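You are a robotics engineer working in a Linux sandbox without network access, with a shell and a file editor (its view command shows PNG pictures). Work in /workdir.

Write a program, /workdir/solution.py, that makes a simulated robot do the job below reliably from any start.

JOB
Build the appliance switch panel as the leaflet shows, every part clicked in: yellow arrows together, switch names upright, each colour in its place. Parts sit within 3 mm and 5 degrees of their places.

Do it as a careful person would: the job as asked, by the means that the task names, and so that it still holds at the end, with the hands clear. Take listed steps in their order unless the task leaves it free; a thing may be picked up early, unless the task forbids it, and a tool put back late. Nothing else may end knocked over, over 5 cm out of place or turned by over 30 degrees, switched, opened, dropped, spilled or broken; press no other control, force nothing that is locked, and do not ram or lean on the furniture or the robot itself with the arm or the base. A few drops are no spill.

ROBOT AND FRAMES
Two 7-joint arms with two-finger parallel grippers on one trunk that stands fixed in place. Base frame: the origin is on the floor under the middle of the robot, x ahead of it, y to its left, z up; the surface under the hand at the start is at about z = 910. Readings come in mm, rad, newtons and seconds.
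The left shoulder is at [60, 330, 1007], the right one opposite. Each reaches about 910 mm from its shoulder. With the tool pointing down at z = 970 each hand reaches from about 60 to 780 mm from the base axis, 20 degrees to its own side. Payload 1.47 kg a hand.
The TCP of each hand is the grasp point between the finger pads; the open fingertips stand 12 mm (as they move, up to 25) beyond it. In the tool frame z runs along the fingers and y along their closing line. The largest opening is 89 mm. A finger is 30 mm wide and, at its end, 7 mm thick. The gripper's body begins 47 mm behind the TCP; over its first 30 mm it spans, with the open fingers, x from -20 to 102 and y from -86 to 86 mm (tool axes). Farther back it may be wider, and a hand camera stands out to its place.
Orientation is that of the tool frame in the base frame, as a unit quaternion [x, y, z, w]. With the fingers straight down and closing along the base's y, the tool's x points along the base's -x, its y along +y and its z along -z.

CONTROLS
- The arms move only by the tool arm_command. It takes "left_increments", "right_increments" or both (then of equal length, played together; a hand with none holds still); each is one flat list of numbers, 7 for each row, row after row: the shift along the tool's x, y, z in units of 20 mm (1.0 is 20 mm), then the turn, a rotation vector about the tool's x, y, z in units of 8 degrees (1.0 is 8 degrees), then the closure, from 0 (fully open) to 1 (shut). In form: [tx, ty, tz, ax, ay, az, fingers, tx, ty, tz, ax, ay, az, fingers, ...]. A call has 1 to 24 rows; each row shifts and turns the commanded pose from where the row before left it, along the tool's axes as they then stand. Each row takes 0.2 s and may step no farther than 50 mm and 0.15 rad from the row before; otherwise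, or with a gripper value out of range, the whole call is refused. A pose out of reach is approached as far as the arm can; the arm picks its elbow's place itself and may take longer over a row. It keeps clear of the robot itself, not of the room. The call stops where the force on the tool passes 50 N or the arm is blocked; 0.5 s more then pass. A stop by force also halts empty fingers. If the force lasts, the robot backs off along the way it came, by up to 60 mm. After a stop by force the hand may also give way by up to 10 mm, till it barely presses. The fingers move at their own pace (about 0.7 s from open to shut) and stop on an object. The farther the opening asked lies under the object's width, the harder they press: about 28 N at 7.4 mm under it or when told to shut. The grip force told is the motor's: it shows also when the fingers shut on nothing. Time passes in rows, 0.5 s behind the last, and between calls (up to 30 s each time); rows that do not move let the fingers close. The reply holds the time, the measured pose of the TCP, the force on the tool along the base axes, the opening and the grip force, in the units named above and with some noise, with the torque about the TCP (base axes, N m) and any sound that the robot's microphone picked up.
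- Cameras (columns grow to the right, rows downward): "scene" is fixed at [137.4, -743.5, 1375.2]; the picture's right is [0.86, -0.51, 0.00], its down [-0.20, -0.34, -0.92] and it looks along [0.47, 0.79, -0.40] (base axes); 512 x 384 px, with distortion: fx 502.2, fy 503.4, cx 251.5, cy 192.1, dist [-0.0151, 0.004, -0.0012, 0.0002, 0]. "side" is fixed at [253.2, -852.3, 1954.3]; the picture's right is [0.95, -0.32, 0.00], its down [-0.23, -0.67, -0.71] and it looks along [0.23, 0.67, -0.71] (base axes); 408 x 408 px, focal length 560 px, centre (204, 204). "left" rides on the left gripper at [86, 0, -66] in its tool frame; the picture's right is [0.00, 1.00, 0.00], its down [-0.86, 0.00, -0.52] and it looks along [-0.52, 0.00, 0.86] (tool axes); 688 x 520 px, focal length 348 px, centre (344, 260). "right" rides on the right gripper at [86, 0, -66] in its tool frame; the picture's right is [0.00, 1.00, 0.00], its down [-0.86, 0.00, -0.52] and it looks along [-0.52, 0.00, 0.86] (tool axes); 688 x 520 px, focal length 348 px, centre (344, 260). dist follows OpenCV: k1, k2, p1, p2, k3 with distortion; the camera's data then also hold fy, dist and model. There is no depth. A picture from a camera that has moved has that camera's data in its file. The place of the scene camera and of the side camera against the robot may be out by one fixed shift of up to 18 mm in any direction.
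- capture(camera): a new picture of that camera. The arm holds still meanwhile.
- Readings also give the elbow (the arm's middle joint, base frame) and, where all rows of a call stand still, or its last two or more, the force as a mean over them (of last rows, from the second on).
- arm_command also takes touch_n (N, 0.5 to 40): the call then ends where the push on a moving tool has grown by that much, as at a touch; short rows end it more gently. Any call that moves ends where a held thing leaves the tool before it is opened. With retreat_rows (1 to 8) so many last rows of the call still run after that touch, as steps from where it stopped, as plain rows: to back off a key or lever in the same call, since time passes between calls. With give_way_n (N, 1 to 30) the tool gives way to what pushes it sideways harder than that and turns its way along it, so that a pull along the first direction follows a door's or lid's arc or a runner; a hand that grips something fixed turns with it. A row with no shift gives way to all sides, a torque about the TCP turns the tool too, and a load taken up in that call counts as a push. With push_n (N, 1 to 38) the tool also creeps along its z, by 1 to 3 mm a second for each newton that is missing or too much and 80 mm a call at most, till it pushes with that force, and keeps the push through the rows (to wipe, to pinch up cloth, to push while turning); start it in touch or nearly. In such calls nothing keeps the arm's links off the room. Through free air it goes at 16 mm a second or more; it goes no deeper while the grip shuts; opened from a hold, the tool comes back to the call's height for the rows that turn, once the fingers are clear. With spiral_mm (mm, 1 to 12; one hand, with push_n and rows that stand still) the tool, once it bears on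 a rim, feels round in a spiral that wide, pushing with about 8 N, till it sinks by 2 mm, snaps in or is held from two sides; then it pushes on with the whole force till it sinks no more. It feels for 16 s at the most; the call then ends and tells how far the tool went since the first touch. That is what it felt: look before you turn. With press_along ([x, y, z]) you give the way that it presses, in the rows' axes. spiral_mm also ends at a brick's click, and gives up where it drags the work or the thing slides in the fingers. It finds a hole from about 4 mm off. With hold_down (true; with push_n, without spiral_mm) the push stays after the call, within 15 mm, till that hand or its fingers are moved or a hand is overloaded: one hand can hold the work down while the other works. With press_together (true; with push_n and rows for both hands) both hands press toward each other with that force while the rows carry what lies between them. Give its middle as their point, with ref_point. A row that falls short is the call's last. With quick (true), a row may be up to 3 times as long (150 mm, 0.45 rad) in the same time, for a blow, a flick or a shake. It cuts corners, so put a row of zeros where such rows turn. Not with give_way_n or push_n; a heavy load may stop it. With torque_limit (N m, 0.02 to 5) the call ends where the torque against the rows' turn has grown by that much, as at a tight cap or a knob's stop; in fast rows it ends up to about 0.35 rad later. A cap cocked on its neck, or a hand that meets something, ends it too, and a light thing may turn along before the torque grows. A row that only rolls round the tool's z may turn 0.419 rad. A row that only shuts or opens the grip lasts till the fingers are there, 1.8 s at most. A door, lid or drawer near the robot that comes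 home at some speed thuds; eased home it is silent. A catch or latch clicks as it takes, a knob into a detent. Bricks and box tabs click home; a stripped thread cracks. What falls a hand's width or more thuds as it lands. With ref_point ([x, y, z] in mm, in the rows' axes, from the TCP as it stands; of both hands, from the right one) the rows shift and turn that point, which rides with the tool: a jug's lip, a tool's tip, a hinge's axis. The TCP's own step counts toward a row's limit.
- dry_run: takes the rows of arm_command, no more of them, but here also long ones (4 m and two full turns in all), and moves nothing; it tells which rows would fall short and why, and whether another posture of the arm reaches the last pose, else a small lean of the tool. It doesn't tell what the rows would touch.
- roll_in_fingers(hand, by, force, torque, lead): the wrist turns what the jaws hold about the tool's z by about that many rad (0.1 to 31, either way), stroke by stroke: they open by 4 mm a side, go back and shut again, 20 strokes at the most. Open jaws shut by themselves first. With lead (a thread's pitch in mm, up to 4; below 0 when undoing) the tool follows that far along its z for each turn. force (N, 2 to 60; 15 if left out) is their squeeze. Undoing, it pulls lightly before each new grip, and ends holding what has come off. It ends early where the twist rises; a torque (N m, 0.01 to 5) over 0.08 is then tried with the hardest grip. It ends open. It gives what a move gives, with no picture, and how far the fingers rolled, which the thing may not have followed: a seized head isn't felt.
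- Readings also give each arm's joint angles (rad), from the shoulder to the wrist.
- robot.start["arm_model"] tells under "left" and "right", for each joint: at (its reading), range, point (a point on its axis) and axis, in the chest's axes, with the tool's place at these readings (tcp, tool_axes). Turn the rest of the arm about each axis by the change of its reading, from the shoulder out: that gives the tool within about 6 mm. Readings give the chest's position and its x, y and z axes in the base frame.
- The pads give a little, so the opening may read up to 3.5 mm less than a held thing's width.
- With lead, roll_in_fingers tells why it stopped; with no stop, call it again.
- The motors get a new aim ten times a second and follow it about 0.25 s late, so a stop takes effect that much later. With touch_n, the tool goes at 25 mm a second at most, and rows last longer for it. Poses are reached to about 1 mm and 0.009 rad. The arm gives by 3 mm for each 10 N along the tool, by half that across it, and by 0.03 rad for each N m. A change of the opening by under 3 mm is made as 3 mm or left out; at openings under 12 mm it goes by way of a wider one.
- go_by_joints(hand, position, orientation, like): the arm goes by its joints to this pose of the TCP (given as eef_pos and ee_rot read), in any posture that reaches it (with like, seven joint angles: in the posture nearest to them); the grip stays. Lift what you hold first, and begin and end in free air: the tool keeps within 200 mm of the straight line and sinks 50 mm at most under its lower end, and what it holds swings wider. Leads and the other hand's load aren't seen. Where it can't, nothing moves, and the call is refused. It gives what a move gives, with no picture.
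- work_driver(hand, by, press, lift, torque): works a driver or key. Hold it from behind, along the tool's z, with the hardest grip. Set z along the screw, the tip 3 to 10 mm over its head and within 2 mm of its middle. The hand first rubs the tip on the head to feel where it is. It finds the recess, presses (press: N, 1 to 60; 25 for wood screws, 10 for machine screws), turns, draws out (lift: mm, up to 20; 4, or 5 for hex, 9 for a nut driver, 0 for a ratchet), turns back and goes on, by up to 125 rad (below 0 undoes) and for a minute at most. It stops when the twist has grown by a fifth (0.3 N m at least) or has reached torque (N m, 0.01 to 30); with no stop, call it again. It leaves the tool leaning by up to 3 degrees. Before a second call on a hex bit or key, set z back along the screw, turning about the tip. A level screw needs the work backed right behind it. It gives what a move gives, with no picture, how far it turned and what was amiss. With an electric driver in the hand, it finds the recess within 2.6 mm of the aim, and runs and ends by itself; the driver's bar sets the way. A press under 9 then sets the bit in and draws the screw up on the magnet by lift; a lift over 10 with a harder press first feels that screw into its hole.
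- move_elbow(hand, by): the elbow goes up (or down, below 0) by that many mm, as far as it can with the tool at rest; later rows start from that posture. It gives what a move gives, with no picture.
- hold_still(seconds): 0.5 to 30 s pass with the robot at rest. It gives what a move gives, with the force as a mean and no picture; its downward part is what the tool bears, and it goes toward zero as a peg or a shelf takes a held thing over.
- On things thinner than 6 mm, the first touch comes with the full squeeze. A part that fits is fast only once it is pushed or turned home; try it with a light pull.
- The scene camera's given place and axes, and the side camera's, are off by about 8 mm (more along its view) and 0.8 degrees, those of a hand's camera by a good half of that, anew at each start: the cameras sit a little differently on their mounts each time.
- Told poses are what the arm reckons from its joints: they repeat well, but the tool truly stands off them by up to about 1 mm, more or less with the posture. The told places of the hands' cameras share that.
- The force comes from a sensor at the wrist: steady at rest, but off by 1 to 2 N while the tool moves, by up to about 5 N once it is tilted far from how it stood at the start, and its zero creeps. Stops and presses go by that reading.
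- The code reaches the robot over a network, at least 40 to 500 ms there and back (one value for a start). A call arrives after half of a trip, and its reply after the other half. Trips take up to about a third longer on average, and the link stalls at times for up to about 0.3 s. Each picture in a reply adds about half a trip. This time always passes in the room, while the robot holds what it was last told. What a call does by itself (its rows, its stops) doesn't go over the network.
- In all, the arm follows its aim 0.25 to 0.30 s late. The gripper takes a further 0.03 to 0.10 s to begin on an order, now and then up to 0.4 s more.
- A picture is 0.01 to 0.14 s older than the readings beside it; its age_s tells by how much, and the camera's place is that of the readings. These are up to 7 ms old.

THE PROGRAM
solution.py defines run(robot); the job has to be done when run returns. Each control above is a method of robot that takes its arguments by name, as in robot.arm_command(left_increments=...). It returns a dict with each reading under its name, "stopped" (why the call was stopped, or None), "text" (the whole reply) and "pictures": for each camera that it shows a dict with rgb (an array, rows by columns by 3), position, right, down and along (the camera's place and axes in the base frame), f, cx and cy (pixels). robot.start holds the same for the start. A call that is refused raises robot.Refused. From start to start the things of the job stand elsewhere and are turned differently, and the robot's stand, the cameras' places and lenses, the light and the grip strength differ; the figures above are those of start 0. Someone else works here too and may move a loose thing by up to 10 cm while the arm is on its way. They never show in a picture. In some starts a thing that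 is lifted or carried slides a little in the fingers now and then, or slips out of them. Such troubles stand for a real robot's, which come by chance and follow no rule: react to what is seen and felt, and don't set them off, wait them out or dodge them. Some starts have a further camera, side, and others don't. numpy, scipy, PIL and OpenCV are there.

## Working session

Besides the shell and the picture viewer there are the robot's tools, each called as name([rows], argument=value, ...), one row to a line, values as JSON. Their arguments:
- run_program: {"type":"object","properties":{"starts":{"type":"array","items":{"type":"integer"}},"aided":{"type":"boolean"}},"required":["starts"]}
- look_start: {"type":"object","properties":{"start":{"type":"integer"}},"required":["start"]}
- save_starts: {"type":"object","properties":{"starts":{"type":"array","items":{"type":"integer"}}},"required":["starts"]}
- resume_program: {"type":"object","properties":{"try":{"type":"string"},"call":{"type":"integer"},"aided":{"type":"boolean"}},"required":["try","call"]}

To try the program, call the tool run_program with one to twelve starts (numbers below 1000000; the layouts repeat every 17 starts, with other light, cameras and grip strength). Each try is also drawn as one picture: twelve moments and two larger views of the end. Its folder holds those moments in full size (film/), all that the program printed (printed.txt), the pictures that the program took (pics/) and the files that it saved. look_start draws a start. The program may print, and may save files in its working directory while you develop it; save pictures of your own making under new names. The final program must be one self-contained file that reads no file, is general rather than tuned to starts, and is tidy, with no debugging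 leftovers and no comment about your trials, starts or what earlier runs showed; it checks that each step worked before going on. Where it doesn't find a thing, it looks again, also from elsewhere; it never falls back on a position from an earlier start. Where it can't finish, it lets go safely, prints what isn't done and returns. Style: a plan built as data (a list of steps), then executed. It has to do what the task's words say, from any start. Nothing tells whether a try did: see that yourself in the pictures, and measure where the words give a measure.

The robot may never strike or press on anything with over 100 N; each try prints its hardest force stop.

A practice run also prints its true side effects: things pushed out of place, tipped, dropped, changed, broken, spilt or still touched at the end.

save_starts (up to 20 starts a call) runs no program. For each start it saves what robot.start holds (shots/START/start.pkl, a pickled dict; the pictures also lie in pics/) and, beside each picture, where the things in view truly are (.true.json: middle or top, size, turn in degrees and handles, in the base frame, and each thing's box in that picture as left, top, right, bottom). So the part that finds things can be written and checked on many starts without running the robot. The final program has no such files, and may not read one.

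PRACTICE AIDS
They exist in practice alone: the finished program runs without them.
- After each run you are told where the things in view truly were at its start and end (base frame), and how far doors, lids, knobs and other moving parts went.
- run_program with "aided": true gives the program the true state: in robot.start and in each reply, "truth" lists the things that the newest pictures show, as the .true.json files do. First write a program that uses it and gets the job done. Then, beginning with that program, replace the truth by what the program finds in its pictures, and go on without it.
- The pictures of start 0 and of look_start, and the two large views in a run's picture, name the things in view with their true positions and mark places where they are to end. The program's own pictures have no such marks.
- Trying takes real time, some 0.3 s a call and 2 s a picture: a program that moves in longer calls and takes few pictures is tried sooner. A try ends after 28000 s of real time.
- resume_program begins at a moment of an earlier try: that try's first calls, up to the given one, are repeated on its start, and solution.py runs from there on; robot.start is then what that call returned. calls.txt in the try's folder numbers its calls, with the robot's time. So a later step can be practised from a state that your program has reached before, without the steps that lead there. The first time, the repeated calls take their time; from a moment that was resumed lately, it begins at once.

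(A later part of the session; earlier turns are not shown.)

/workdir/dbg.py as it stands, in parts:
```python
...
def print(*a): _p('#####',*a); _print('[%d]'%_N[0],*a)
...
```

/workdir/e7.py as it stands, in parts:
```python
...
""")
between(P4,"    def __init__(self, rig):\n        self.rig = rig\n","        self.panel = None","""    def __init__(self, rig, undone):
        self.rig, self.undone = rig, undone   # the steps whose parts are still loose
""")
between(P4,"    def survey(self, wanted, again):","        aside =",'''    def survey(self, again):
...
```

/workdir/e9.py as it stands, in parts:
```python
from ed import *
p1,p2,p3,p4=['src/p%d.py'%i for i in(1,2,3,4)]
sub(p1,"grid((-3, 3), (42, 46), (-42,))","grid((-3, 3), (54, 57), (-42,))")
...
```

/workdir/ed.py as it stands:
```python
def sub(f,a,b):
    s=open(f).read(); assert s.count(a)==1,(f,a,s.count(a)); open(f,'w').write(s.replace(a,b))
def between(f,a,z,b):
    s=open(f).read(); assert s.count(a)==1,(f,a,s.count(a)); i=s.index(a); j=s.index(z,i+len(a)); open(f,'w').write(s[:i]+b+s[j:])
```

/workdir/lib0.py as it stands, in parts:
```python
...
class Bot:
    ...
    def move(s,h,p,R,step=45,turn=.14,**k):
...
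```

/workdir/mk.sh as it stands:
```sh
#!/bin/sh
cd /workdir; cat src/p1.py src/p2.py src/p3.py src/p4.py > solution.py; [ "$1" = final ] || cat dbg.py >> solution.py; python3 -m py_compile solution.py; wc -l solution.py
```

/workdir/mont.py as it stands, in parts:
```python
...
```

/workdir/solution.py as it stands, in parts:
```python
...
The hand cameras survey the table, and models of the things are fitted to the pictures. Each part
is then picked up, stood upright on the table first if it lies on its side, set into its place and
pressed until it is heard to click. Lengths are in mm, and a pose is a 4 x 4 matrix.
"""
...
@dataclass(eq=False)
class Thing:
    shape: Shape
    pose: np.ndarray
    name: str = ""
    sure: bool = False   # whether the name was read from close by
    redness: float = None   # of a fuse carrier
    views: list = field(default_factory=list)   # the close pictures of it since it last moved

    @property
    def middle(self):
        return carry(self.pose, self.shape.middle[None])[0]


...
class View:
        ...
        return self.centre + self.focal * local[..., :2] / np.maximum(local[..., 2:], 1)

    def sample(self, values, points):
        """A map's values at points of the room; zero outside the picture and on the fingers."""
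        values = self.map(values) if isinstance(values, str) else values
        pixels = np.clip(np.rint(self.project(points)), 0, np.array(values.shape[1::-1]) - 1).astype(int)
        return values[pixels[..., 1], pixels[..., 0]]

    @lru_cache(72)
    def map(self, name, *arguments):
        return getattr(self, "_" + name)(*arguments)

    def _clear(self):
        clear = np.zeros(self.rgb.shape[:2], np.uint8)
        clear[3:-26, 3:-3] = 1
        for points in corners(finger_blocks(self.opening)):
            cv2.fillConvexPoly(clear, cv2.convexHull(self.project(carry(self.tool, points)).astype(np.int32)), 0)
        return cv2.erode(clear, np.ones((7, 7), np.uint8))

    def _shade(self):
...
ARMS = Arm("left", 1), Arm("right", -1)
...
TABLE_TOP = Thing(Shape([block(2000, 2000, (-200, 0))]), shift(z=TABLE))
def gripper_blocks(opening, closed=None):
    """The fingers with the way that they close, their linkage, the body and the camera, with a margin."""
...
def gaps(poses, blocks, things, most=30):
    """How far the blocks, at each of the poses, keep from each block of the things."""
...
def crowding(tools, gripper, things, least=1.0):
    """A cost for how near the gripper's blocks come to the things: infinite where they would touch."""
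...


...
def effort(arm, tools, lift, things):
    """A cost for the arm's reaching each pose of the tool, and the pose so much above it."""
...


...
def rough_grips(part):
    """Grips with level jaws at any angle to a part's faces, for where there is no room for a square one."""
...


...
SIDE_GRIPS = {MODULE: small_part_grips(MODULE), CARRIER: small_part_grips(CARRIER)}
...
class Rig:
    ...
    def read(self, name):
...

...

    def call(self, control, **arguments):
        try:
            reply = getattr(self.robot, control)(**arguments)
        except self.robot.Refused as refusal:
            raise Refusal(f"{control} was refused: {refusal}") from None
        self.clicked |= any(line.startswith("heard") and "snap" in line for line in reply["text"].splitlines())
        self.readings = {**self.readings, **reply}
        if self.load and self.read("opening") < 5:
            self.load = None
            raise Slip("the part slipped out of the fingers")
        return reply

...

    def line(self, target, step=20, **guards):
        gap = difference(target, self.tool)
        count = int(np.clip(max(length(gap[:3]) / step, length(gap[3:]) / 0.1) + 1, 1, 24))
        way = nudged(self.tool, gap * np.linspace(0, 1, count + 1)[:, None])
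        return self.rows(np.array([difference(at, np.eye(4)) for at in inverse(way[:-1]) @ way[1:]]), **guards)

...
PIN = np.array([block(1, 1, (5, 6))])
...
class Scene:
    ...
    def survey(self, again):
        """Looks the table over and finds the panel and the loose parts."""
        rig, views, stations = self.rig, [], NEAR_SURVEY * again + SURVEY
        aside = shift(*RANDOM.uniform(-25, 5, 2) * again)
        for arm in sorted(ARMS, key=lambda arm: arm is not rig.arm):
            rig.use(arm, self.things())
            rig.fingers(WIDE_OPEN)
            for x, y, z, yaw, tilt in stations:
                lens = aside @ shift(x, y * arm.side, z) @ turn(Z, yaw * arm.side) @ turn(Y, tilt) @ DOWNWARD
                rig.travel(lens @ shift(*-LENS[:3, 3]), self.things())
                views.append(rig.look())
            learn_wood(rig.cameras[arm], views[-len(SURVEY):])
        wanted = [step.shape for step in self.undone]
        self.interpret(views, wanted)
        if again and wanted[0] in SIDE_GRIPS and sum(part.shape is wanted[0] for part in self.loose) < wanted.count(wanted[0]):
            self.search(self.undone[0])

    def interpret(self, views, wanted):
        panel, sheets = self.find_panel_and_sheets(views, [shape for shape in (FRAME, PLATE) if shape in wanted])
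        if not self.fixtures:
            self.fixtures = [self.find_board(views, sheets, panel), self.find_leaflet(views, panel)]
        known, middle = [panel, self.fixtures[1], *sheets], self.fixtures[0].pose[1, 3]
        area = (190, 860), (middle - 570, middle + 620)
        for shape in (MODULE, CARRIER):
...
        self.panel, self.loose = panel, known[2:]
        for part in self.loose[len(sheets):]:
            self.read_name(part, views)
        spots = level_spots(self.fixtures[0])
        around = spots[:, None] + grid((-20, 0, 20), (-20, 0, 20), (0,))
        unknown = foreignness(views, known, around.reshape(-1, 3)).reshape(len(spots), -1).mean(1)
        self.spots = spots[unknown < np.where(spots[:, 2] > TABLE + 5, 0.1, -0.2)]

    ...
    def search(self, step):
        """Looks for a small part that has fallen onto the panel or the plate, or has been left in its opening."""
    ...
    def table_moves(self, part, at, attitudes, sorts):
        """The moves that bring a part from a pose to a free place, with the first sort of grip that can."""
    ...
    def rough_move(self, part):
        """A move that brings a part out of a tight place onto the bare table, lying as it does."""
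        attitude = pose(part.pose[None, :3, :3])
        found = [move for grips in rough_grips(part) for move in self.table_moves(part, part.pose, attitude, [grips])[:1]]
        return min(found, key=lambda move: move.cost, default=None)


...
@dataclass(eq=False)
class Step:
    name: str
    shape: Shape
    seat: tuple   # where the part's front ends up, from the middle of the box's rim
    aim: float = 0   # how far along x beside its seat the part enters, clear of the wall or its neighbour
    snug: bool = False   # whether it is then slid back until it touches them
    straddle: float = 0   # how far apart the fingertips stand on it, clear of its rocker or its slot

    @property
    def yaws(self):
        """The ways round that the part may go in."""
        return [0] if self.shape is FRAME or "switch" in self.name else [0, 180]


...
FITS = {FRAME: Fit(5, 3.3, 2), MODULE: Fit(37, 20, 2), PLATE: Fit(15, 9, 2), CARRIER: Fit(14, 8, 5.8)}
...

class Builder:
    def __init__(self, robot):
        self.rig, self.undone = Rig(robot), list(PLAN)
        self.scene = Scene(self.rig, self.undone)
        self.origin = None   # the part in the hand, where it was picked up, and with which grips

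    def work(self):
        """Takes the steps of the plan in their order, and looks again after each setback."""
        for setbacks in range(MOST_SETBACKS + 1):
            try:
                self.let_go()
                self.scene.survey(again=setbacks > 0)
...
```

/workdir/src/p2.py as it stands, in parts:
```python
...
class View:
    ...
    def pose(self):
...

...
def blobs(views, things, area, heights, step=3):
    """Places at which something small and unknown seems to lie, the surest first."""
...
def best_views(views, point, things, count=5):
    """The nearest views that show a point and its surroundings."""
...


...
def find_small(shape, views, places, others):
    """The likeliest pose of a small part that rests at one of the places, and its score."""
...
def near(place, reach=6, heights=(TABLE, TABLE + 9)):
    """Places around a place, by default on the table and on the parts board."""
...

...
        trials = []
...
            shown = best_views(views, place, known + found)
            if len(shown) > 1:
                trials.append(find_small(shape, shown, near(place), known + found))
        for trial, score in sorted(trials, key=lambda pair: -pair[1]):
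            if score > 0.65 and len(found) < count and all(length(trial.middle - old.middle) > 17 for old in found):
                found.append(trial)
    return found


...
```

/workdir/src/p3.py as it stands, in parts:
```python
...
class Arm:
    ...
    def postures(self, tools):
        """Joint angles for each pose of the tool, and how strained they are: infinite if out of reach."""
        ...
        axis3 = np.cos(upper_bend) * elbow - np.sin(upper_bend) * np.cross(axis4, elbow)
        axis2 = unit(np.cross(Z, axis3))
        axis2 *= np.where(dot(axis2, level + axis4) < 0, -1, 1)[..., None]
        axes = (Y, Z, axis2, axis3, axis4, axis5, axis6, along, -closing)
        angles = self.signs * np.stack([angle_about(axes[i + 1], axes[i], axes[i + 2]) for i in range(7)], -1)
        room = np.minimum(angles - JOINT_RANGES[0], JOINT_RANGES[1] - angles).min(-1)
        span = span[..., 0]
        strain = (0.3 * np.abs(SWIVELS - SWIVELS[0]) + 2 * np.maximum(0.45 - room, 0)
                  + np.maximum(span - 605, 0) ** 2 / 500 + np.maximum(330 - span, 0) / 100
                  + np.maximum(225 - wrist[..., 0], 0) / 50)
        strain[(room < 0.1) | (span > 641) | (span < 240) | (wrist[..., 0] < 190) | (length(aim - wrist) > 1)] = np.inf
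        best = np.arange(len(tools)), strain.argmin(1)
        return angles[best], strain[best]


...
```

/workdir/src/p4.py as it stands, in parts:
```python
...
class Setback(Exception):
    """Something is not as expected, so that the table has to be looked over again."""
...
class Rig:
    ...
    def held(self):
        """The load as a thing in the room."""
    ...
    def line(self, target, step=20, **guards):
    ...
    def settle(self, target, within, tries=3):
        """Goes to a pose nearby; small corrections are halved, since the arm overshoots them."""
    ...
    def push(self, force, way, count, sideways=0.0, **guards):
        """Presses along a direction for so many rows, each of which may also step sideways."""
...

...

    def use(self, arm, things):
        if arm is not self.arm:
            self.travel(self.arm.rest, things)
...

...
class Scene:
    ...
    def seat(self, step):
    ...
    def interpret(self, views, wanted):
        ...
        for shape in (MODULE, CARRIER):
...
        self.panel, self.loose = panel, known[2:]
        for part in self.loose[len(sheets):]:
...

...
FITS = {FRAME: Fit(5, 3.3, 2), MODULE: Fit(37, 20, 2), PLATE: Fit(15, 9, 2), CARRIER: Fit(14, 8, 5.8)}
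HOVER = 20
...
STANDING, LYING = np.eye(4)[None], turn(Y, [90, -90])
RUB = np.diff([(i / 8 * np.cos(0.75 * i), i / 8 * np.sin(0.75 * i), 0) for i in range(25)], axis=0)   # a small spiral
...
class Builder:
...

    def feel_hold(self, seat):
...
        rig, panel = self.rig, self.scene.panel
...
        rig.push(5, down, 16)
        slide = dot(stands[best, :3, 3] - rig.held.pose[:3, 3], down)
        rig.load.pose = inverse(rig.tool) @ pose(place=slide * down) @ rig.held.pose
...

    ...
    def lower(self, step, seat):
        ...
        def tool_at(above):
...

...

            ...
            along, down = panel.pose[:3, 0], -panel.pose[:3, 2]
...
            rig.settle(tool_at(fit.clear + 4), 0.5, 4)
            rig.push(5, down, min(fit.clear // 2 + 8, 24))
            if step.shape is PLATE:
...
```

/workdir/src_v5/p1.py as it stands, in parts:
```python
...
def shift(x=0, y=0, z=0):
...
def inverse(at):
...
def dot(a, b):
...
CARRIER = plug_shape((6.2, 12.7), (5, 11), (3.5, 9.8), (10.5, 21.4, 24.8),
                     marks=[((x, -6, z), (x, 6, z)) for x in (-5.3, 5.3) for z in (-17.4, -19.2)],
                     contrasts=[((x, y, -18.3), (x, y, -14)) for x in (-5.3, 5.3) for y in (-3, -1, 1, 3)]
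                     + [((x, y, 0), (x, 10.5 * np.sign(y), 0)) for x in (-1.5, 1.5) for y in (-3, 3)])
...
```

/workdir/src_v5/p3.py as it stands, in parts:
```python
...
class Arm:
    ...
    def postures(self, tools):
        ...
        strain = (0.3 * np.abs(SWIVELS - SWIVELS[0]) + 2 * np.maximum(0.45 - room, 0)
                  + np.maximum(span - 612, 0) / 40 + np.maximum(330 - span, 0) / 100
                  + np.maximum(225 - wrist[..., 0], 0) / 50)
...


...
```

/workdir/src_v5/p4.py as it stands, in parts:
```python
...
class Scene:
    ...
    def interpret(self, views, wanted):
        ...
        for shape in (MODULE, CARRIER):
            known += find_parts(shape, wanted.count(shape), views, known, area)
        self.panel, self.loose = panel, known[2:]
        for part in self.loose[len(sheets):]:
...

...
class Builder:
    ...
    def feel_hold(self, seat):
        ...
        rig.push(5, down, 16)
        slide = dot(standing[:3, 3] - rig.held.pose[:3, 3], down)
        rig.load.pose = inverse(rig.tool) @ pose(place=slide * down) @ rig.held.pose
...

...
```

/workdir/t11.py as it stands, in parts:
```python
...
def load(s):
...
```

resume_program(try="029_start69", call=690)

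```text
start 69: the program ran to its end; ended at 1136 s after 4 calls; force stops 0; side effects: grid fuse black is still touched; grid fuse black does not stay where it was left; picture: runs/030_start69/film.png
truly, at the start (base frame, mm): back box block middle [601.0, -66.0, 961.0], turned -89.0 degrees; grid frame middle [572.0, 144.0, 935.0], turned -89.0 degrees; red switch module middle [751.0, 351.0, 922.0], turned 136.0 degrees; blue switch module middle [713.0, 113.0, 931.0], turned 95.0 degrees; black switch module middle [762.0, 36.0, 928.0], turned 1.0 degrees; fuse module middle [749.0, -199.0, 931.0], turned 17.0 degrees; fuse module middle [705.0, -258.0, 931.0], turned -101.0 degrees; fuse module middle [661.0, -415.0, 931.0], turned -20.0 degrees; face plate middle [581.0, -281.0, 938.0], turned -89.0 degrees; brown fuse carrier middle [619.0, 281.0, 931.0], turned 169.0 degrees; black fuse carrier middle [728.0, 232.0, 926.0], turned -32.0 degrees; red fuse carrier middle [611.0, 377.0, 917.0], turned 121.0 degrees; switch parts board middle [616.0, -66.0, 921.0], turned -89.0 degrees
truly, at the end (base frame, mm): back box block middle [608.0, -58.0, 961.0], turned -91.0 degrees; grid frame middle [608.0, -58.0, 1002.0], turned -91.0 degrees; red switch module middle [641.0, -33.0, 998.0], turned -91.0 degrees; blue switch module middle [641.0, -58.0, 998.0], turned -91.0 degrees; black switch module middle [641.0, -83.0, 998.0], turned -91.0 degrees; fuse module middle [575.0, -83.0, 997.0], turned 89.0 degrees; fuse module middle [575.0, -58.0, 997.0], turned 89.0 degrees; fuse module middle [575.0, -33.0, 997.0], turned 89.0 degrees; face plate middle [608.0, -58.0, 1009.0], turned 89.0 degrees; brown fuse carrier middle [575.0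, -33.0, 1014.0], turned -89.0 degrees; black fuse carrier middle [574.0, -58.0, 1026.0], turned 89.0 degrees; red fuse carrier middle [611.0, 377.0, 917.0], turned 121.0 degrees; switch parts board middle [617.0, -65.0, 921.0], turned -89.0 degrees; switch leaflet middle [961.0, -45.0, 1043.0], turned -87.0 degrees
_ee_rot: [0.711, 0.701, -0.038, 0.033] / left_force: [0.5, 0.8, 0.3] / left_moment: [-0.12, 0.1, -0.04] / left_opening: 26.0 / left_grip_force: 27.7 / left_joint angles: [0.62, 1.14, 0.187, -0.047, -0.094, 1.995, 2.208] / left_elbow: [289.1, 154.9, 1082.0] / left hand out of reach, approached as far as the arm can: row 1 (row 1: joint 4 at its end (1 is at the shoulder); short
push [577.1, -58.1, 1060.9] [0.621, 1.157, 0.185, -0.066, -0.094, 1.997, 2.206] None | clock: 1129.5 / left_eef_pos: [577.1, -58.1, 1060.9] / left_ee_rot: [0.711, 0.701, -0.038, 0.032] / left_force: [0.4, 0.7, 0.2] / left_mean force: [0.45, 0.95, 0.35] / left_moment: [-0.12, 0.09, -0.03] / left_opening: 26.0 / left_grip_force: 28.0 / left_joint angles: [0.621, 1.157, 0.185, -0.066, -0.094, 1.997, 2.206] / left_elbow: [288.9, 153.9, 1077.1] / left hand out of reach, approached as far as the arm can: row 3 (row 3: joint 4 a
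up [576.5, -57.3, 1072.0] [0.613, 1.107, 0.187, -0.002, -0.093, 1.984, 2.21] None | clock: 1130.6 / left_eef_pos: [576.5, -57.3, 1072.0] / left_ee_rot: [0.711, 0.701, -0.038, 0.032] / left_force: [0.7, 0.5, 0.0] / left_moment: [-0.09, 0.13, -0.03] / left_opening: 26.0 / left_grip_force: 27.8 / left_joint angles: [0.613, 1.107, 0.187, -0.002, -0.093, 1.984, 2.21] / left_elbow: [288.0, 157.8, 1091.8] / right_eef_pos: [281.3, -479.9, 1230.0] / right_ee_rot: [0.966, 0.259, 0.001, -0.001] / right_force: [0.9, 0.0, 1.0] / right_
joints [574.5, -56.1, 1070.3] [0.504, 0.656, 0.215, 0.846, -0.045, 1.595, 2.225] None | clock: 1132.5 / left_eef_pos: [574.5, -56.1, 1070.3] / left_ee_rot: [0.711, 0.701, -0.038, 0.033] / left_force: [0.6, 0.8, 0.6] / left_moment: [-0.13, 0.12, -0.03] / left_opening: 26.0 / left_grip_force: 28.1 / left_joint angles: [0.504, 0.656, 0.215, 0.846, -0.045, 1.595, 2.225] / left_elbow: [246.9, 213.8, 1208.0] / right_eef_pos: [281.2, -479.9, 1230.0] / right_ee_rot: [0.966, 0.259, 0.001, -0.001] / right_force: [0.8, 0.0, 1.0] / right_
push [574.3, -57.0, 1057.3] [0.492, 0.62, 0.215, 0.946, -0.037, 1.524, 2.222] None | clock: 1136.1 / left_eef_pos: [574.3, -57.0, 1057.3] / left_ee_rot: [0.711, 0.701, -0.039, 0.037] / left_force: [2.0, -1.7, 4.7] / left_mean force: [0.94, -0.11, 3.06] / left_moment: [-0.21, 0.09, 0.0] / left_opening: 26.0 / left_grip_force: 28.4 / left_joint angles: [0.492, 0.62, 0.215, 0.946, -0.037, 1.524, 2.222] / left_elbow: [241.0, 220.0, 1216.0] / right_eef_pos: [281.2, -480.0, 1230.0] / right_ee_rot: [0.966, 0.259, 0.001, -0.001] /
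```

```bash
cd /workdir; cat > e10.py <<'E'
from ed import *
p1,p2,p3,p4=['src/p%d.py'%i for i in(1,2,3,4)]
between(p2,"def find_parts(","        for trial, score in sorted(",'''def find_parts(shape, count, views, known, area, hints):
    """Up to so many small parts of a shape, on the table or on the board; hints are further places to check."""
    found, heights = [], (8, 17, 28) if shape is CARRIER else (14, 23, 36)
    for further in ([], hints):
        trials = []
        for place in blobs(views, known + found, area, heights) + further if len(found) < count else []:
            shown = best_views(views, place, known + found)
            if len(shown) > 1:
                trials.append(find_small(shape, shown, near(place), known + found))
''')
sub(p4,'''            known += find_parts(shape, wanted.count(shape), views, known, area)
''','''            last_seen = [part.middle for part in self.loose if part.shape is shape]
            known += find_parts(shape, wanted.count(shape), views, known, area, last_seen)
''')
sub(p3,"np.maximum(span - 612, 0) / 40 +","np.maximum(span - 605, 0) ** 2 / 500 +")
sub(p4,'''    def use(self, arm, things):
''','''    def easiest(self, tools, costs=0):
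        """Which of some poses the arm reaches best. Trying for one out of reach would overstretch the elbow."""
        costs = costs + self.arm.postures(tools)[1]
        if np.isinf(costs.min()):
            raise Setback("the place is out of the arm's reach")
        return costs.argmin()

    def use(self, arm, things):
''')
between(p4,"    def feel_hold(","        rig.push(5, down, 16)",'''    def feel_hold(self, seat):
        """Stands the carrier in the hand on the plate's bar or border, to feel how far it has slid down."""
        rig, panel = self.rig, self.scene.panel
        stands, down = panel.pose @ shift(0, STANDS - seat[1, 3], 13) @ seat, -panel.pose[:3, 2]
        tools = shift(z=14) @ stands @ inverse(rig.load.pose)
        best = rig.easiest(tools, np.array([0, 0.1]))
        rig.line(tools[best], 15)
''')
sub(p4,"dot(standing[:3, 3] - rig.held.pose[:3, 3], down)","dot(stands[best, :3, 3] - rig.held.pose[:3, 3], down)")
sub(p4,"HOVER = 20\n","HOVER = 20\nSTANDS = np.array([0, -65])   # the y of the plate's bar, and of its border beside the fuses\n")
sub(p4,'''            rig.settle(tool_at(fit.clear + 4), 0.5, 4)
''','''            rig.easiest(tool_at(fit.clear + 4)[None])
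            rig.settle(tool_at(fit.clear + 4), 0.5, 4)
''')
E
python3 e10.py && ./mk.sh; export OMP_NUM_THREADS=1 OPENBLAS_NUM_THREADS=1
cat >> t48.py <<'E'
print([ (t.middle,t.pose[:3,2]) for t in find_parts(CARRIER,2,V,known,((190,860),(-630,550)),[])])
E
python3 t48.py | tail -1
(timeout 400 python3 t11.py 7 8 14 13 > /tmp/a.txt 2>&1 &); timeout 400 python3 t11.py 1 12 2 15 > /tmp/b.txt 2>&1; sleep 8; cat /tmp/a.txt /tmp/b.txt
```

```text
1853 solution.py
[(array([610.9, 376.9, 916.6]), array([ 0.5, -0.9,  0.1])), (array([591.4, 144.8, 930.5]), array([-0., -0.,  1.]))]
7 t28 260 grif: | reds: lU(-31>60 c2.4)@409,102 | blus: lU(-27>52 c1.7)@561,204 | blas: | fusm: | fusm: rL2(-2>0 c2.2)@568,-442 rU(52>-38 c1.5)@591,203 | fusm: rL3(19>38 c1.4)@504,-494 rU(-37>52 c1.6)@591,203 | facp: | brof: lU(-35>52 c6.2)@591,203 | blaf: lU(64>-15 c2.6)@591,203 | redf: lL3(4>0 c2.5)@579,203 rU(60>-30 c3.5)@591,203
8 t24 224 grif: | reds: lL(0>0 c1.0)@507,195 lU(52>-38 c1.3)@510,177 | blus: lH(18>18 c1.4) | blas: lH(-24>-24 c1.7) | fusm: | fusm: rU(-30>60 c2.5)@581,-449 | fusm: rU(43>-38 c1.4)@581,-449 | facp: | brof: lU(-14>68 c3.2)@597,-237 | blaf: lU(50>-30 c2.8)@570,181 | redf: lU(-40>52 c4.2)@597,-237
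14 t31 298 grif: lH(18>18 c1.6) | reds: lL(15>15 c1.3)@543,178 lU(-30>60 c1.5)@546,160 | blus: lU(29>30 c0.7)@546,160 | blas: lU(51>-37 c1.5)@576,160 | fusm: rH(18>18 c1.3) | fusm: lU(60>-30 c1.3)@576,160 | fusm: rL(30>30 c1.2)@579,178 lU(52>-38 c1.3)@576,160 | facp: | brof: lL(7>0 c2.5)@564,156 rU(60>-30 c3.4)@575,-259 rH(18>18 c1.4) | blaf: lL(3>0 c2.9)@563,160 rU(60>-30 c3.3)@575,-259 | redf: lL3(18>15 c3.0)@563,160 rU(60>-30 c3.3)@575,-259
13 t35 289 grif: | reds: lU(49>-30 c1.1)@576,310 | blus: lL(-8>-8 c1.5)@573,328 lU(52>-38 c1.4)@576,310 | blas: lL(15>15 c2.4)@579,328 lU(52>-38 c1.4)@576,310 | fusm: rL(18>0 c1.4)@567,-303 rU(52>-38 c1.7)@576,310 | fusm: lL1(-7>-8 c3.9)@557,310 lU(-30>60 c1.6)@576,310 | fusm: lU(22>-45 c3.1)@576,310 | facp: | brof: lL(31>23 c3.4)@582,-120 rU(60>-30 c3.2)@576,-109 | blaf: lL3(7>7 c2.6)@564,305 lU(60>-30 c3.4)@576,310 | redf: lU(63>-15 c2.6)@576,310
1 t33 303 grif: lH(-18>-18 c1.5) | reds: lL(24>23 c1.2)@588,161 lU(-30>60 c1.4)@592,143 rH(18>18 c1.6) | blus: lL(31>30 c1.2)@588,161 lU(52>-38 c1.3)@592,143 rH(18>18 c1.4) | blas: lU(-22>52 c2.9)@442,140 | fusm: rU(52>-38 c1.8)@574,-487 | fusm: rL(38>38 c1.3)@595,161 lU(52>-38 c1.3)@592,143 | fusm: rU(-30>60 c2.8)@574,-487 | facp: | brof: | blaf: lL(-23>-22 c3.3)@580,139 rU(60>-30 c3.4)@600,-276 | redf: lU(-31>52 c4.4)@442,140
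12 t36 317 grif: | reds: lU(42>-30 c0.8)@562,255 | blus: lL1(8>8 c1.9)@559,273 lU(52>-38 c1.3)@562,255 | blas: lL(-15>-15 c1.2)@565,273 lU(52>-38 c1.3)@562,255 | fusm: rL1(-1>0 c2.1)@588,-392 rU(52>-38 c1.3)@562,255 | fusm: rL(23>23 c1.4)@582,-389 rU(52>-38 c1.3)@562,255 | fusm: rL3(23>22 c1.2)@577,-385 rU(52>-38 c1.3)@562,255 | facp: | brof: lL(50>38 c3.5)@579,-176 rU(60>-30 c3.3)@562,255 | blaf: lU(52>-23 c2.9)@562,255 | redf: lU(-31>52 c6.6)@562,255
2 t31 272 grif: | reds: lL(50>60 c2.2)@490,330 rU(52>-38 c1.5)@584,-487 | blus: rL3(16>15 c1.3)@483,-573 rU(52>-38 c1.5)@584,-487 | blas: lU(53>-37 c1.4)@556,141 | fusm: | fusm: rU(-30>60 c2.2)@584,-487 | fusm: rL(19>38 c1.2)@553,159 lU(52>-38 c1.3)@556,141 | facp: | brof: lU(53>-30 c3.4)@556,141 | blaf: lU(64>-15 c2.8)@556,141 | redf: lU(56>-30 c3.5)@556,141
15 t35 291 grif: | reds: lL(-19>-8 c1.3)@517,167 lU(52>-38 c1.3)@520,149 | blus: rL(31>30 c1.1)@517,167 lU(52>-38 c1.4)@520,149 | blas: lU(53>-38 c1.5)@550,151 | fusm: | fusm: rU(-22>68 c1.9)@594,-477 | fusm: lLROUGH(22>22 c3.9)@532,148 lL(0>0 c1.0)@547,169 lU(52>-38 c1.3)@550,151 | facp: | brof: lU(64>-23 c2.9)@550,151 | blaf: lL(30>37 c3.7)@538,151 rU(60>-30 c3.3)@580,-267 | redf: lL(8>8 c3.3)@534,372 lU(60>-30 c3.1)@550,151
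```

```bash
cd /workdir; ./mk.sh final; awk 'length>120{print FILENAME":"FNR": "length": "$0}' src/p*.py; grep -n "#" solution.py | cut -c1-170; python3 -m pyflakes solution.py 2>&1 | head; export OMP_NUM_THREADS=1; python3 - <<'E'
from rl import *
E0=np.zeros((0,4,4))
for f in (lambda:crowding(E0,gripper_blocks(89),[TABLE_TOP]),lambda:effort(ARMS[0],E0,30,[TABLE_TOP]),lambda:gaps(pose(place=np.zeros((0,3))),PIN,[TABLE_TOP]).min(1)):
    try: print(f())
    except Exception as e: print('ERR',repr(e))
import ast,re
src=open('solution.py').read(); t=ast.parse(src)
names=[n.name for n in ast.walk(t) if isinstance(n,(ast.FunctionDef,ast.ClassDef))]+[x.id for n in t.body if isinstance(n,ast.Assign) for g in n.targets for x in ast.walk(g) if isinstance(x,ast.Name)]
print('unused',[n for n in names if len(re.findall(r'\b'+n+r'\b',src))<2])
print('long funcs',[(n.name,n.end_lineno-n.lineno) for n in ast.walk(t) if isinstance(n,ast.FunctionDef) and n.end_lineno-n.lineno>30])
E
```

```text
1738 solution.py
src/p4.py:224: 127:         if again and wanted[0] in SIDE_GRIPS and sum(part.shape is wanted[0] for part in self.loose) < wanted.count(wanted[0]):
src/p4.py:327: 122:             costs += 0.6 * (1 - sights[:, 2]) + 1.5 * (not thing.sure) * (1 - np.minimum(sights @ thing.pose[:3, 2], 0.8))
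src/p4.py:412: 122:         found = [move for grips in rough_grips(part) for move in self.table_moves(part, part.pose, attitude, [grips])[:1]]
src/p4.py:668: 121:             if step.shape in SIDE_GRIPS and (inverse(move.target) @ rig.tool @ load.pose)[2, 3] > FITS[step.shape].entry:
16:# ---------------------------------------------------------------------------------------- poses
86:# --------------------------------------------------------------------------------------- shapes
144:        self.contrasts = np.reshape(contrasts, (-1, 2, 3)).astype(float)   # a light and a dark spot
242:    sure: bool = False   # whether the name was read from close by
243:    redness: float = None   # of a fuse carrier
244:    views: list = field(default_factory=list)   # the close pictures of it since it last moved
251:# --------------------------------------------------------------------------------------- seeing
254:TURNS = 8   # directions that edges are sorted into
631:FADINGS = 1, 0.6, 0.35, 0.2   # how much of a face's contrast is left in glare or in shade
678:# ------------------------------------------------------------------------------------- reaching
686:LENS = pose([(0, -0.857, -0.5153), (1, 0, 0), (0, -0.5153, 0.857)], (85.6, 0, -65.5))   # in the tool's frame
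797:DETOURS = (50, 0), (110, 0), (190, 0), (60, 40), (110, 70), (180, 150), (60, -40), (130, -80)   # up, back
865:# ------------------------------------------------------------------------------------- gripping
873:    opening: float   # of the fingers as they come
874:    square: bool = True   # whether the jaws meet the thing's faces squarely, and so do not turn it
978:# ------------------------------------------------------------------------------------ the robot
999:        self.load = None   # what the fingers hold, with its pose in the tool's frame
1131:# ------------------------------------------------------------------------------------ the table
1133:# Where the left camera surveys from: its place, and the hand's turn and tilt. The right one mirrors it.
1138:NEAR_SURVEY = [(490, 100, 1180, 180, 3), (490, 350, 1180, 180, 3)]   # in addition, once parts may have rolled
1165:        self.rig, self.undone = rig, undone   # the steps whose parts are still loose
1166:        self.panel = None   # the box with all that is clicked into it
1168:        self.spots = []   # level places where nothing unknown lies
1391:# -------------------------------------------------------------------------------------- the job
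1397:    seat: tuple   # where the part's front ends up, from the middle of the box's rim
1398:    aim: float = 0   # how far along x beside its seat the part enters, clear of the wall or its neighbour
1399:    snug: bool = False   # whether it is then slid back until it touches them
1400:    straddle: float = 0   # how far apart the fingertips stand on it, clear of its rocker or its slot
1426:    clear: float   # it is clear of its neighbours
1427:    entry: float   # it is held by its opening
1428:    catch: float   # it lies on its catch
1433:STANDS = np.array([0, -65])   # the y of the plate's bar, and of its border beside the fuses
1435:RUB = np.diff([(i / 8 * np.cos(0.75 * i), i / 8 * np.sin(0.75 * i), 0) for i in range(25)], axis=0)   # a small spiral
1453:        self.origin = None   # the part in the hand, where it was picked up, and with which grips
python3.13: No module named pyflakes
[]
[]
[]
unused ['run', '_clear', '_shade', '_light', '_yellow', '_foreign', '_edges']
long funcs [('joint_route', 42), ('next_move', 34), ('lower', 34)]
```

```bash
cd /workdir; cat > e11.py <<'E'
from ed import *
p1,p2,p3,p4=['src/p%d.py'%i for i in(1,2,3,4)]
between(p4,"        wanted = [step.shape for step in self.undone]\n","\n    def interpret(",'''        wanted = [step.shape for step in self.undone]
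        self.interpret(views, wanted)
        missing = wanted.count(wanted[0]) - sum(part.shape is wanted[0] for part in self.loose)
        if again and missing and wanted[0] in SIDE_GRIPS:
            self.search(self.undone[0])
''')
sub(p4,'''            costs += 0.6 * (1 - sights[:, 2]) + 1.5 * (not thing.sure) * (1 - np.minimum(sights @ thing.pose[:3, 2], 0.8))
''','''            facing = np.minimum(sights @ thing.pose[:3, 2], 0.8)
            costs += 0.6 * (1 - sights[:, 2]) + 1.5 * (not thing.sure) * (1 - facing)
''')
sub(p4,'''        found = [move for grips in rough_grips(part) for move in self.table_moves(part, part.pose, attitude, [grips])[:1]]
''','''        found = [move for grips in rough_grips(part) for move in self.table_moves(part, part.pose, attitude, [grips])]
''')
sub(p4,'''            if step.shape in SIDE_GRIPS and (inverse(move.target) @ rig.tool @ load.pose)[2, 3] > FITS[step.shape].entry:
''','''            height = (inverse(move.target) @ rig.tool @ load.pose)[2, 3]
            if step.shape in SIDE_GRIPS and height > FITS[step.shape].entry:
''')
sub(p4,'''        self.rig, self.undone = rig, undone   # the steps whose parts are still loose
''','''        self.rig = rig
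        self.undone = undone   # the steps whose parts are still loose
''')
sub(p4,'''    def interpret(self, views, wanted):
''','''    def interpret(self, views, wanted):
        """Finds the panel, the fixtures, the parts of the wanted shapes and the bare places in the pictures."""
''')
sub(p4,'''    def line(self, target, step=20, **guards):
''','''    def line(self, target, step=20, **guards):
        """Goes straight to a pose in rows of about so many mm; tells whether nothing stopped it."""
''')
sub(p4,'''    def use(self, arm, things):
''','''    def use(self, arm, things):
        """Makes an arm the working one, once the other has gone to its rest."""
''')
sub(p4,'''    def call(self, control, **arguments):
''','''    def call(self, control, **arguments):
        """Runs one control of the robot, listens for a click and notices when the load is lost."""
''')
sub(p4,'''class Builder:
''','''class Builder:
    """Carries out the plan."""

''')
sub(p4,'''class Step:
''','''class Step:
    """One part that is to be clicked in."""
''')
sub(p4,"on the bare table, lying as it does","on a free place, lying as it does") if "on the bare table, lying as it does" in open(p4).read() else sub(p4,"onto the bare table, lying as it does","to a free one, lying as it does")
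sub(p2,'''    @lru_cache(72)
    def map(self, name, *arguments):
''','''    @lru_cache(72)
    def map(self, name, *arguments):
        """One of the maps that the methods below make; only the latest ones are kept."""
''')
sub(p1,'''class Thing:
''','''class Thing:
    """A shape at a pose, and what has been seen of it."""
''')
sub(p1,"stood upright on the table first if it lies on its side, set into its place and\npressed until","stood upright on a free place first if it lies on its side, set into its seat and\npressed until")
E
python3 e11.py && ./mk.sh final; awk 'length>120' solution.py; grep -n "open(\|pickle\|truth\|_dbg" solution.py; export OMP_NUM_THREADS=1 OPENBLAS_NUM_THREADS=1; timeout 200 python3 t11.py 5; rm -rf src_v6; cp -r src src_v6; md5sum solution.py
```

```text
1751 solution.py
5 t40 304 grif: | reds: lU(-21>68 c3.9)@515,160 | blus: lU(52>-38 c1.2)@515,160 | blas: rU(43>-38 c1.2)@515,160 | fusm: rL(30>30 c1.2)@512,178 lU(52>-38 c1.3)@515,160 | fusm: rL(29>30 c1.2)@512,178 lU(52>-38 c1.3)@515,160 | fusm: rL3(14>30 c1.0)@534,160 lU(-30>60 c1.5)@515,160 | facp: | brof: lU(-13>68 c3.1)@544,-259 | blaf: lLROUGH(0>0 c2.3)@504,156 lL(0>0 c2.4)@503,160 rU(60>-30 c3.2)@544,-259 | redf: lL3(34>52 c3.2)@509,171 lU(60>-30 c3.5)@515,160
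0faea5fb08d30ff9159d4cd7eb36d8ce  solution.py
```

run_program(starts=[102,103,104,105,106,107])

```text
start 102: the program ran to its end; ended at 1376 s after 799 calls; force stops 0; side effects: none; picture: runs/031_start102/film.png
truly, at the start (base frame, mm): back box block middle [476.0, -39.0, 961.0], turned 165.0 degrees; grid frame middle [518.0, 183.0, 935.0], turned -91.0 degrees; red switch module middle [674.0, 275.0, 931.0], turned -4.0 degrees; blue switch module middle [704.0, 22.0, 927.0], turned -2.0 degrees; black switch module middle [681.0, 173.0, 931.0], turned -178.0 degrees; fuse module middle [695.0, -130.0, 929.0], turned -1.0 degrees; fuse module middle [696.0, -221.0, 929.0], turned -1.0 degrees; fuse module middle [757.0, -299.0, 922.0], turned 83.0 degrees; face plate middle [509.0, -242.0, 938.0], turned -91.0 degrees; brown fuse carrier middle [523.0, 347.0, 921.0], turned 53.0 degrees; black fuse carrier middle [735.0, 384.0, 917.0], turned 50.0 degrees; red fuse carrier middle [608.0, 400.0, 917.0], turned -79.0 degrees; switch parts board middle [554.0, -28.0, 921.0], turned -91.0 degrees
truly, at the end (base frame, mm): back box block middle [475.0, -38.0, 961.0], turned 164.0 degrees; grid frame middle [475.0, -38.0, 1002.0], turned 164.0 degrees; red switch module middle [489.0, -76.0, 998.0], turned 164.0 degrees; blue switch module middle [465.0, -70.0, 999.0], turned 164.0 degrees; black switch module middle [441.0, -63.0, 998.0], turned 164.0 degrees; fuse module middle [508.0, -13.0, 997.0], turned -17.0 degrees; fuse module middle [484.0, -6.0, 997.0], turned -16.0 degrees; fuse module middle [460.0, 1.0, 997.0], turned -16.0 degrees; face plate middle [475.0, -38.0, 1009.0], turned -17.0 degrees; brown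 fuse carrier middle [508.0, -14.0, 1014.0], turned -15.0 degrees; black fuse carrier middle [484.0, -6.0, 1014.0], turned -17.0 degrees; red fuse carrier middle [460.0, 0.0, 1014.0], turned -16.0 degrees
The grid frame is clicked in.
The red switch is clicked in.
The blue switch is clicked in.
The black switch is clicked in.
The fuse module is clicked in.
The fuse module is clicked in.
The fuse module is clicked in.
The face plate is clicked in.
The brown fuse carrier is clicked in.
The black fuse carrier is clicked in.
The red fuse carrier is clicked in.
The panel is built.

start 103: the program ran to its end; ended at 1676 s after 842 calls; force stops 0; side effects: none; picture: runs/031_start103/film.png
truly, at the start (base frame, mm): back box block middle [601.0, -66.0, 961.0], turned -89.0 degrees; grid frame middle [572.0, 144.0, 935.0], turned -89.0 degrees; red switch module middle [751.0, 351.0, 922.0], turned 136.0 degrees; blue switch module middle [713.0, 113.0, 931.0], turned 95.0 degrees; black switch module middle [762.0, 37.0, 928.0], turned 1.0 degrees; fuse module middle [749.0, -199.0, 931.0], turned 17.0 degrees; fuse module middle [705.0, -258.0, 931.0], turned -101.0 degrees; fuse module middle [661.0, -415.0, 931.0], turned -20.0 degrees; face plate middle [581.0, -281.0, 938.0], turned -89.0 degrees; brown fuse carrier middle [619.0, 281.0, 931.0], turned 169.0 degrees; black fuse carrier middle [728.0, 232.0, 926.0], turned -32.0 degrees; red fuse carrier middle [611.0, 378.0, 917.0], turned 121.0 degrees; switch parts board middle [616.0, -65.0, 921.0], turned -89.0 degrees
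truly, at the end (base frame, mm): back box block middle [599.0, -72.0, 961.0], turned -87.0 degrees; grid frame middle [599.0, -72.0, 1002.0], turned -87.0 degrees; red switch module middle [630.0, -45.0, 998.0], turned -87.0 degrees; blue switch module middle [631.0, -70.0, 998.0], turned -87.0 degrees; black switch module middle [633.0, -95.0, 998.0], turned -87.0 degrees; fuse module middle [566.0, -74.0, 997.0], turned 93.0 degrees; fuse module middle [564.0, -49.0, 997.0], turned 92.0 degrees; fuse module middle [567.0, -99.0, 997.0], turned 93.0 degrees; face plate middle [599.0, -72.0, 1009.0], turned 93.0 degrees; brown fuse carrier middle [564.0, -49.0, 1014.0], turned 91.0 degrees; black fuse carrier middle [565.0, -74.0, 1014.0], turned 92.0 degrees; red fuse carrier middle [567.0, -99.0, 1014.0], turned 93.0 degrees
The grid frame is clicked in.
The red switch is clicked in.
Setback: the blue switch is not where it was.
The blue switch is clicked in.
The black switch is clicked in.
The fuse module is clicked in.
The fuse module is clicked in.
The fuse module is clicked in.
The face plate is clicked in.
The brown fuse carrier is clicked in.
The black fuse carrier is clicked in.
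The red fuse carrier is clicked in.
The panel is built.

start 104: the program ran to its end; ended at 2557 s after 1394 calls; force stops 0; side effects: none; picture: runs/031_start104/film.png
truly, at the start (base frame, mm): back box block middle [563.0, -89.0, 961.0], turned 174.0 degrees; grid frame middle [537.0, 141.0, 935.0], turned -88.0 degrees; red switch module middle [722.0, 179.0, 929.0], turned 2.0 degrees; blue switch module middle [721.0, -110.0, 931.0], turned 95.0 degrees; black switch module middle [676.0, 122.0, 931.0], turned 15.0 degrees; fuse module middle [682.0, -219.0, 937.0], turned -88.0 degrees; fuse module middle [666.0, -267.0, 931.0], turned 16.0 degrees; fuse module middle [741.0, -342.0, 929.0], turned 2.0 degrees; face plate middle [554.0, -284.0, 938.0], turned -88.0 degrees; brown fuse carrier middle [626.0, 334.0, 917.0], turned 71.0 degrees; black fuse carrier middle [655.0, 380.0, 917.0], turned 2.0 degrees; red fuse carrier middle [646.0, 244.0, 926.0], turned -57.0 degrees; switch parts board middle [585.0, -68.0, 921.0], turned -88.0 degrees
truly, at the end (base frame, mm): back box block middle [562.0, -89.0, 961.0], turned 174.0 degrees; grid frame middle [562.0, -89.0, 1002.0], turned 174.0 degrees; red switch module middle [583.0, -124.0, 998.0], turned 174.0 degrees; blue switch module middle [558.0, -122.0, 998.0], turned 174.0 degrees; black switch module middle [533.0, -119.0, 998.0], turned 174.0 degrees; fuse module middle [590.0, -59.0, 997.0], turned -6.0 degrees; fuse module middle [565.0, -56.0, 997.0], turned -6.0 degrees; fuse module middle [540.0, -53.0, 997.0], turned -6.0 degrees; face plate middle [561.0, -86.0, 1020.0], turned -6.0 degrees; brown fuse carrier middle [626.0, 334.0, 917.0], turned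 71.0 degrees; black fuse carrier middle [655.0, 380.0, 917.0], turned 2.0 degrees; red fuse carrier middle [647.0, 244.0, 926.0], turned -57.0 degrees
The grid frame is clicked in.
The red switch is clicked in.
The blue switch is clicked in.
The black switch is clicked in.
Setback: the fingers did not close on the part.
The fuse module is clicked in.
The fuse module is clicked in.
The fuse module is clicked in.
Setback: no grip on the face plate is free.
Setback: the box is not seen clearly.
Setback: the box is not seen clearly.
Setback: the box is not seen clearly.
Setback: the box is not seen clearly.
Setback: the box is not seen clearly.
Setback: the box is not seen clearly.
Setback: the box is not seen clearly.
Setback: the box is not seen clearly.
Setback: the box is not seen clearly.
Not done: face plate, brown fuse carrier, black fuse carrier, red fuse carrier.

start 105: the program ran to its end; ended at 2001 s after 1007 calls; force stops 0; side effects: none; picture: runs/031_start105/film.png
truly, at the start (base frame, mm): back box block middle [456.0, 22.0, 960.0], turned -2.0 degrees; grid frame middle [521.0, 257.0, 935.0], turned -88.0 degrees; red switch module middle [651.0, 437.0, 922.0], turned 83.0 degrees; blue switch module middle [717.0, 84.0, 928.0], turned 3.0 degrees; black switch module middle [676.0, 215.0, 931.0], turned 50.0 degrees; fuse module middle [653.0, 38.0, 931.0], turned -14.0 degrees; fuse module middle [703.0, -157.0, 931.0], turned 120.0 degrees; fuse module middle [661.0, -321.0, 928.0], turned -88.0 degrees; face plate middle [537.0, -168.0, 938.0], turned -88.0 degrees; brown fuse carrier middle [507.0, 420.0, 921.0], turned 90.0 degrees; black fuse carrier middle [661.0, 362.0, 926.0], turned -144.0 degrees; red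 fuse carrier middle [600.0, 443.0, 917.0], turned -54.0 degrees
truly, at the end (base frame, mm): back box block middle [455.0, 21.0, 960.0], turned -3.0 degrees; grid frame middle [454.0, 21.0, 1000.0], turned -3.0 degrees; red switch module middle [430.0, 55.0, 996.0], turned -3.0 degrees; blue switch module middle [455.0, 54.0, 997.0], turned -2.0 degrees; black switch module middle [480.0, 53.0, 998.0], turned -3.0 degrees; fuse module middle [427.0, -11.0, 994.0], turned -3.0 degrees; fuse module middle [477.0, -13.0, 996.0], turned 178.0 degrees; fuse module middle [452.0, -12.0, 995.0], turned 177.0 degrees; face plate middle [453.0, 21.0, 1008.0], turned 178.0 degrees; brown fuse carrier middle [427.0, -10.0, 1011.0], turned 177.0 degrees; black fuse carrier middle [452.0, -12.0, 1013.0], turned 177.0 degrees; red fuse carrier middle [477.0, -14.0, 1013.0], turned 177.0 degrees
The grid frame is clicked in.
The red switch is clicked in.
The blue switch is clicked in.
The black switch is clicked in.
Setback: the part slipped out of the fingers.
The fuse module is clicked in.
The fuse module is clicked in.
The fuse module is clicked in.
The face plate is clicked in.
The brown fuse carrier is clicked in.
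The black fuse carrier is clicked in.
The red fuse carrier is clicked in.
The panel is built.

start 106: the program ran to its end; ended at 1414 s after 778 calls; force stops 0; side effects: none; picture: runs/031_start106/film.png
truly, at the start (base frame, mm): back box block middle [536.0, 87.0, 961.0], turned 1.0 degrees; grid frame middle [529.0, 311.0, 935.0], turned -93.0 degrees; red switch module middle [701.0, 349.0, 931.0], turned -4.0 degrees; blue switch module middle [655.0, 243.0, 939.0], turned -93.0 degrees; black switch module middle [686.0, 290.0, 931.0], turned 48.0 degrees; fuse module middle [681.0, -13.0, 931.0], turned -22.0 degrees; fuse module middle [686.0, 178.0, 931.0], turned 134.0 degrees; fuse module middle [659.0, -169.0, 931.0], turned 172.0 degrees; face plate middle [505.0, -114.0, 938.0], turned -93.0 degrees; brown fuse carrier middle [584.0, 472.0, 917.0], turned -29.0 degrees; black fuse carrier middle [691.0, 500.0, 917.0], turned -172.0 degrees; red fuse carrier middle [575.0, 524.0, 917.0], turned 63.0 degrees; switch parts board middle [557.0, 99.0, 921.0], turned -93.0 degrees
truly, at the end (base frame, mm): back box block middle [541.0, 96.0, 961.0], turned 0.0 degrees; grid frame middle [541.0, 96.0, 1002.0], turned 0.0 degrees; red switch module middle [516.0, 129.0, 998.0], turned 0.0 degrees; blue switch module middle [541.0, 129.0, 998.0], turned 1.0 degrees; black switch module middle [566.0, 128.0, 998.0], turned 0.0 degrees; fuse module middle [541.0, 63.0, 997.0], turned 180.0 degrees; fuse module middle [566.0, 62.0, 997.0], turned 180.0 degrees; fuse module middle [516.0, 63.0, 997.0], turned 180.0 degrees; face plate middle [541.0, 96.0, 1009.0], turned -180.0 degrees; brown fuse carrier middle [516.0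, 62.0, 1014.0], turned 179.0 degrees; black fuse carrier middle [541.0, 63.0, 1014.0], turned -180.0 degrees; red fuse carrier middle [565.0, 62.0, 1014.0], turned 180.0 degrees
The grid frame is clicked in.
The red switch is clicked in.
The blue switch is clicked in.
The black switch is clicked in.
The fuse module is clicked in.
The fuse module is clicked in.
The fuse module is clicked in.
The face plate is clicked in.
The brown fuse carrier is clicked in.
The black fuse carrier is clicked in.
The red fuse carrier is clicked in.
The panel is built.

start 107: the program ran to its end; ended at 1611 s after 927 calls; force stops 0; side effects: none; picture: runs/031_start107/film.png
truly, at the start (base frame, mm): back box block middle [473.0, -68.0, 961.0], turned 92.0 degrees; grid frame middle [556.0, 160.0, 935.0], turned -90.0 degrees; red switch module middle [618.0, 356.0, 922.0], turned 167.0 degrees; blue switch module middle [665.0, 53.0, 931.0], turned -97.0 degrees; black switch module middle [738.0, -141.0, 930.0], turned 1.0 degrees; fuse module middle [711.0, -70.0, 931.0], turned 180.0 degrees; fuse module middle [698.0, -256.0, 931.0], turned 127.0 degrees; fuse module middle [748.0, -402.0, 927.0], turned -4.0 degrees; face plate middle [556.0, -265.0, 938.0], turned -90.0 degrees; brown fuse carrier middle [516.0, 362.0, 917.0], turned 144.0 degrees; black fuse carrier middle [661.0, 324.0, 917.0], turned -165.0 degrees; red fuse carrier middle [745.0, 289.0, 921.0], turned -9.0 degrees; switch parts board middle [596.0, -50.0, 921.0], turned -90.0 degrees
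truly, at the end (base frame, mm): back box block middle [475.0, -58.0, 961.0], turned 88.0 degrees; grid frame middle [475.0, -58.0, 1002.0], turned 88.0 degrees; red switch module middle [441.0, -82.0, 998.0], turned 88.0 degrees; blue switch module middle [442.0, -57.0, 998.0], turned 88.0 degrees; black switch module middle [443.0, -32.0, 998.0], turned 88.0 degrees; fuse module middle [507.0, -84.0, 997.0], turned -92.0 degrees; fuse module middle [508.0, -59.0, 997.0], turned -92.0 degrees; fuse module middle [509.0, -34.0, 997.0], turned -92.0 degrees; face plate middle [475.0, -58.0, 1009.0], turned -92.0 degrees; brown fuse carrier middle [507.0, -84.0, 1014.0], turned -92.0 degrees; black fuse carrier middle [508.0, -59.0, 1014.0], turned -93.0 degrees; red fuse carrier middle [509.0, -34.0, 1014.0], turned -89.0 degrees
The grid frame is clicked in.
The red switch is clicked in.
The blue switch is clicked in.
The black switch is clicked in.
Setback: the part slipped out of the fingers.
The fuse module is clicked in.
The fuse module is clicked in.
The fuse module is clicked in.
The face plate is clicked in.
The brown fuse carrier is clicked in.
The black fuse carrier is clicked in.
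The red fuse carrier is clicked in.
The panel is built.
```

```bash
cd /workdir; md5sum solution.py; ls runs/031_start104; ls runs/031_start104/pics | grep png | sort -n | tr '\n' ' ' | cut -c1-2200; echo; ls runs/031_start104/film
```

```text
0faea5fb08d30ff9159d4cd7eb36d8ce  solution.py
calls.txt
film
film.png
pics
printed.txt
solution.py
000_left.png 000_right.png 000_scene.png 000_side.png 005_right.png 009_right.png 013_right.png 017_right.png 020_right.png 023_right.png 025_right.png 029_right.png 031_right.png 035_right.png 040_right.png 043_right.png 050_left.png 054_left.png 058_left.png 063_left.png 066_left.png 069_left.png 071_left.png 075_left.png 079_left.png 082_left.png 087_left.png 090_left.png 093_left.png 096_left.png 100_left.png 103_left.png 110_right.png 120_right.png 141_left.png 144_left.png 150_left.png 158_left.png 164_left.png 169_left.png 175_left.png 187_left.png 193_left.png 198_left.png 205_right.png 213_right.png 232_right.png 234_right.png 237_right.png 248_right.png 254_right.png 257_right.png 262_right.png 272_right.png 278_right.png 283_right.png 287_right.png 296_right.png 312_right.png 316_right.png 324_left.png 334_left.png 339_left.png 344_left.png 350_right.png 358_right.png 375_right.png 377_right.png 382_right.png 393_right.png 395_right.png 398_right.png 401_right.png 404_right.png 407_right.png 411_right.png 413_right.png 415_right.png 418_right.png 420_right.png 423_right.png 427_right.png 429_right.png 435_left.png 437_left.png 440_left.png 444_left.png 447_left.png 451_left.png 454_left.png 456_left.png 459_left.png 462_left.png 464_left.png 467_left.png 471_left.png 473_left.png 477_right.png 479_right.png 484_right.png 498_right.png 503_right.png 511_left.png 521_left.png 538_right.png 543_right.png 549_right.png 558_right.png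 563_right.png 568_right.png 575_right.png 582_right.png 602_right.png 604_right.png 607_right.png 616_right.png 621_right.png 626_right.png 634_left.png 643_left.png 648_left.png 653_left.png 657_left.png 662_left.png 671_left.png 686_left.png 688_left.png 694_right.png 702_right.png 721_right.png 723_right.png 727_right.png 729_right.png 733_right.png 736_right.png 739_right.png 742_right.png 745_right.png 747_right.png 749_right.png 752_right.png 754_right.png 757_right.png 761_right.png 763_right.png 768_left.png 770_left.png 773_left.png 778_left.png 781_left.png 785_left.png 788_left.png 790_left.png 792_left.png 795_left.png 798_left.png 801_left.png 805_left.png 807_left.png 811_left.png 813_left.png 817_left.png 821_le

00_0s.png
01_47s.png
02_150s.png
03_233s.png
04_365s.png
05_555s.png
06_855s.png
07_1056s.png
08_1303s.png
09_1605s.png
10_2194s.png
11_2557s.png
```

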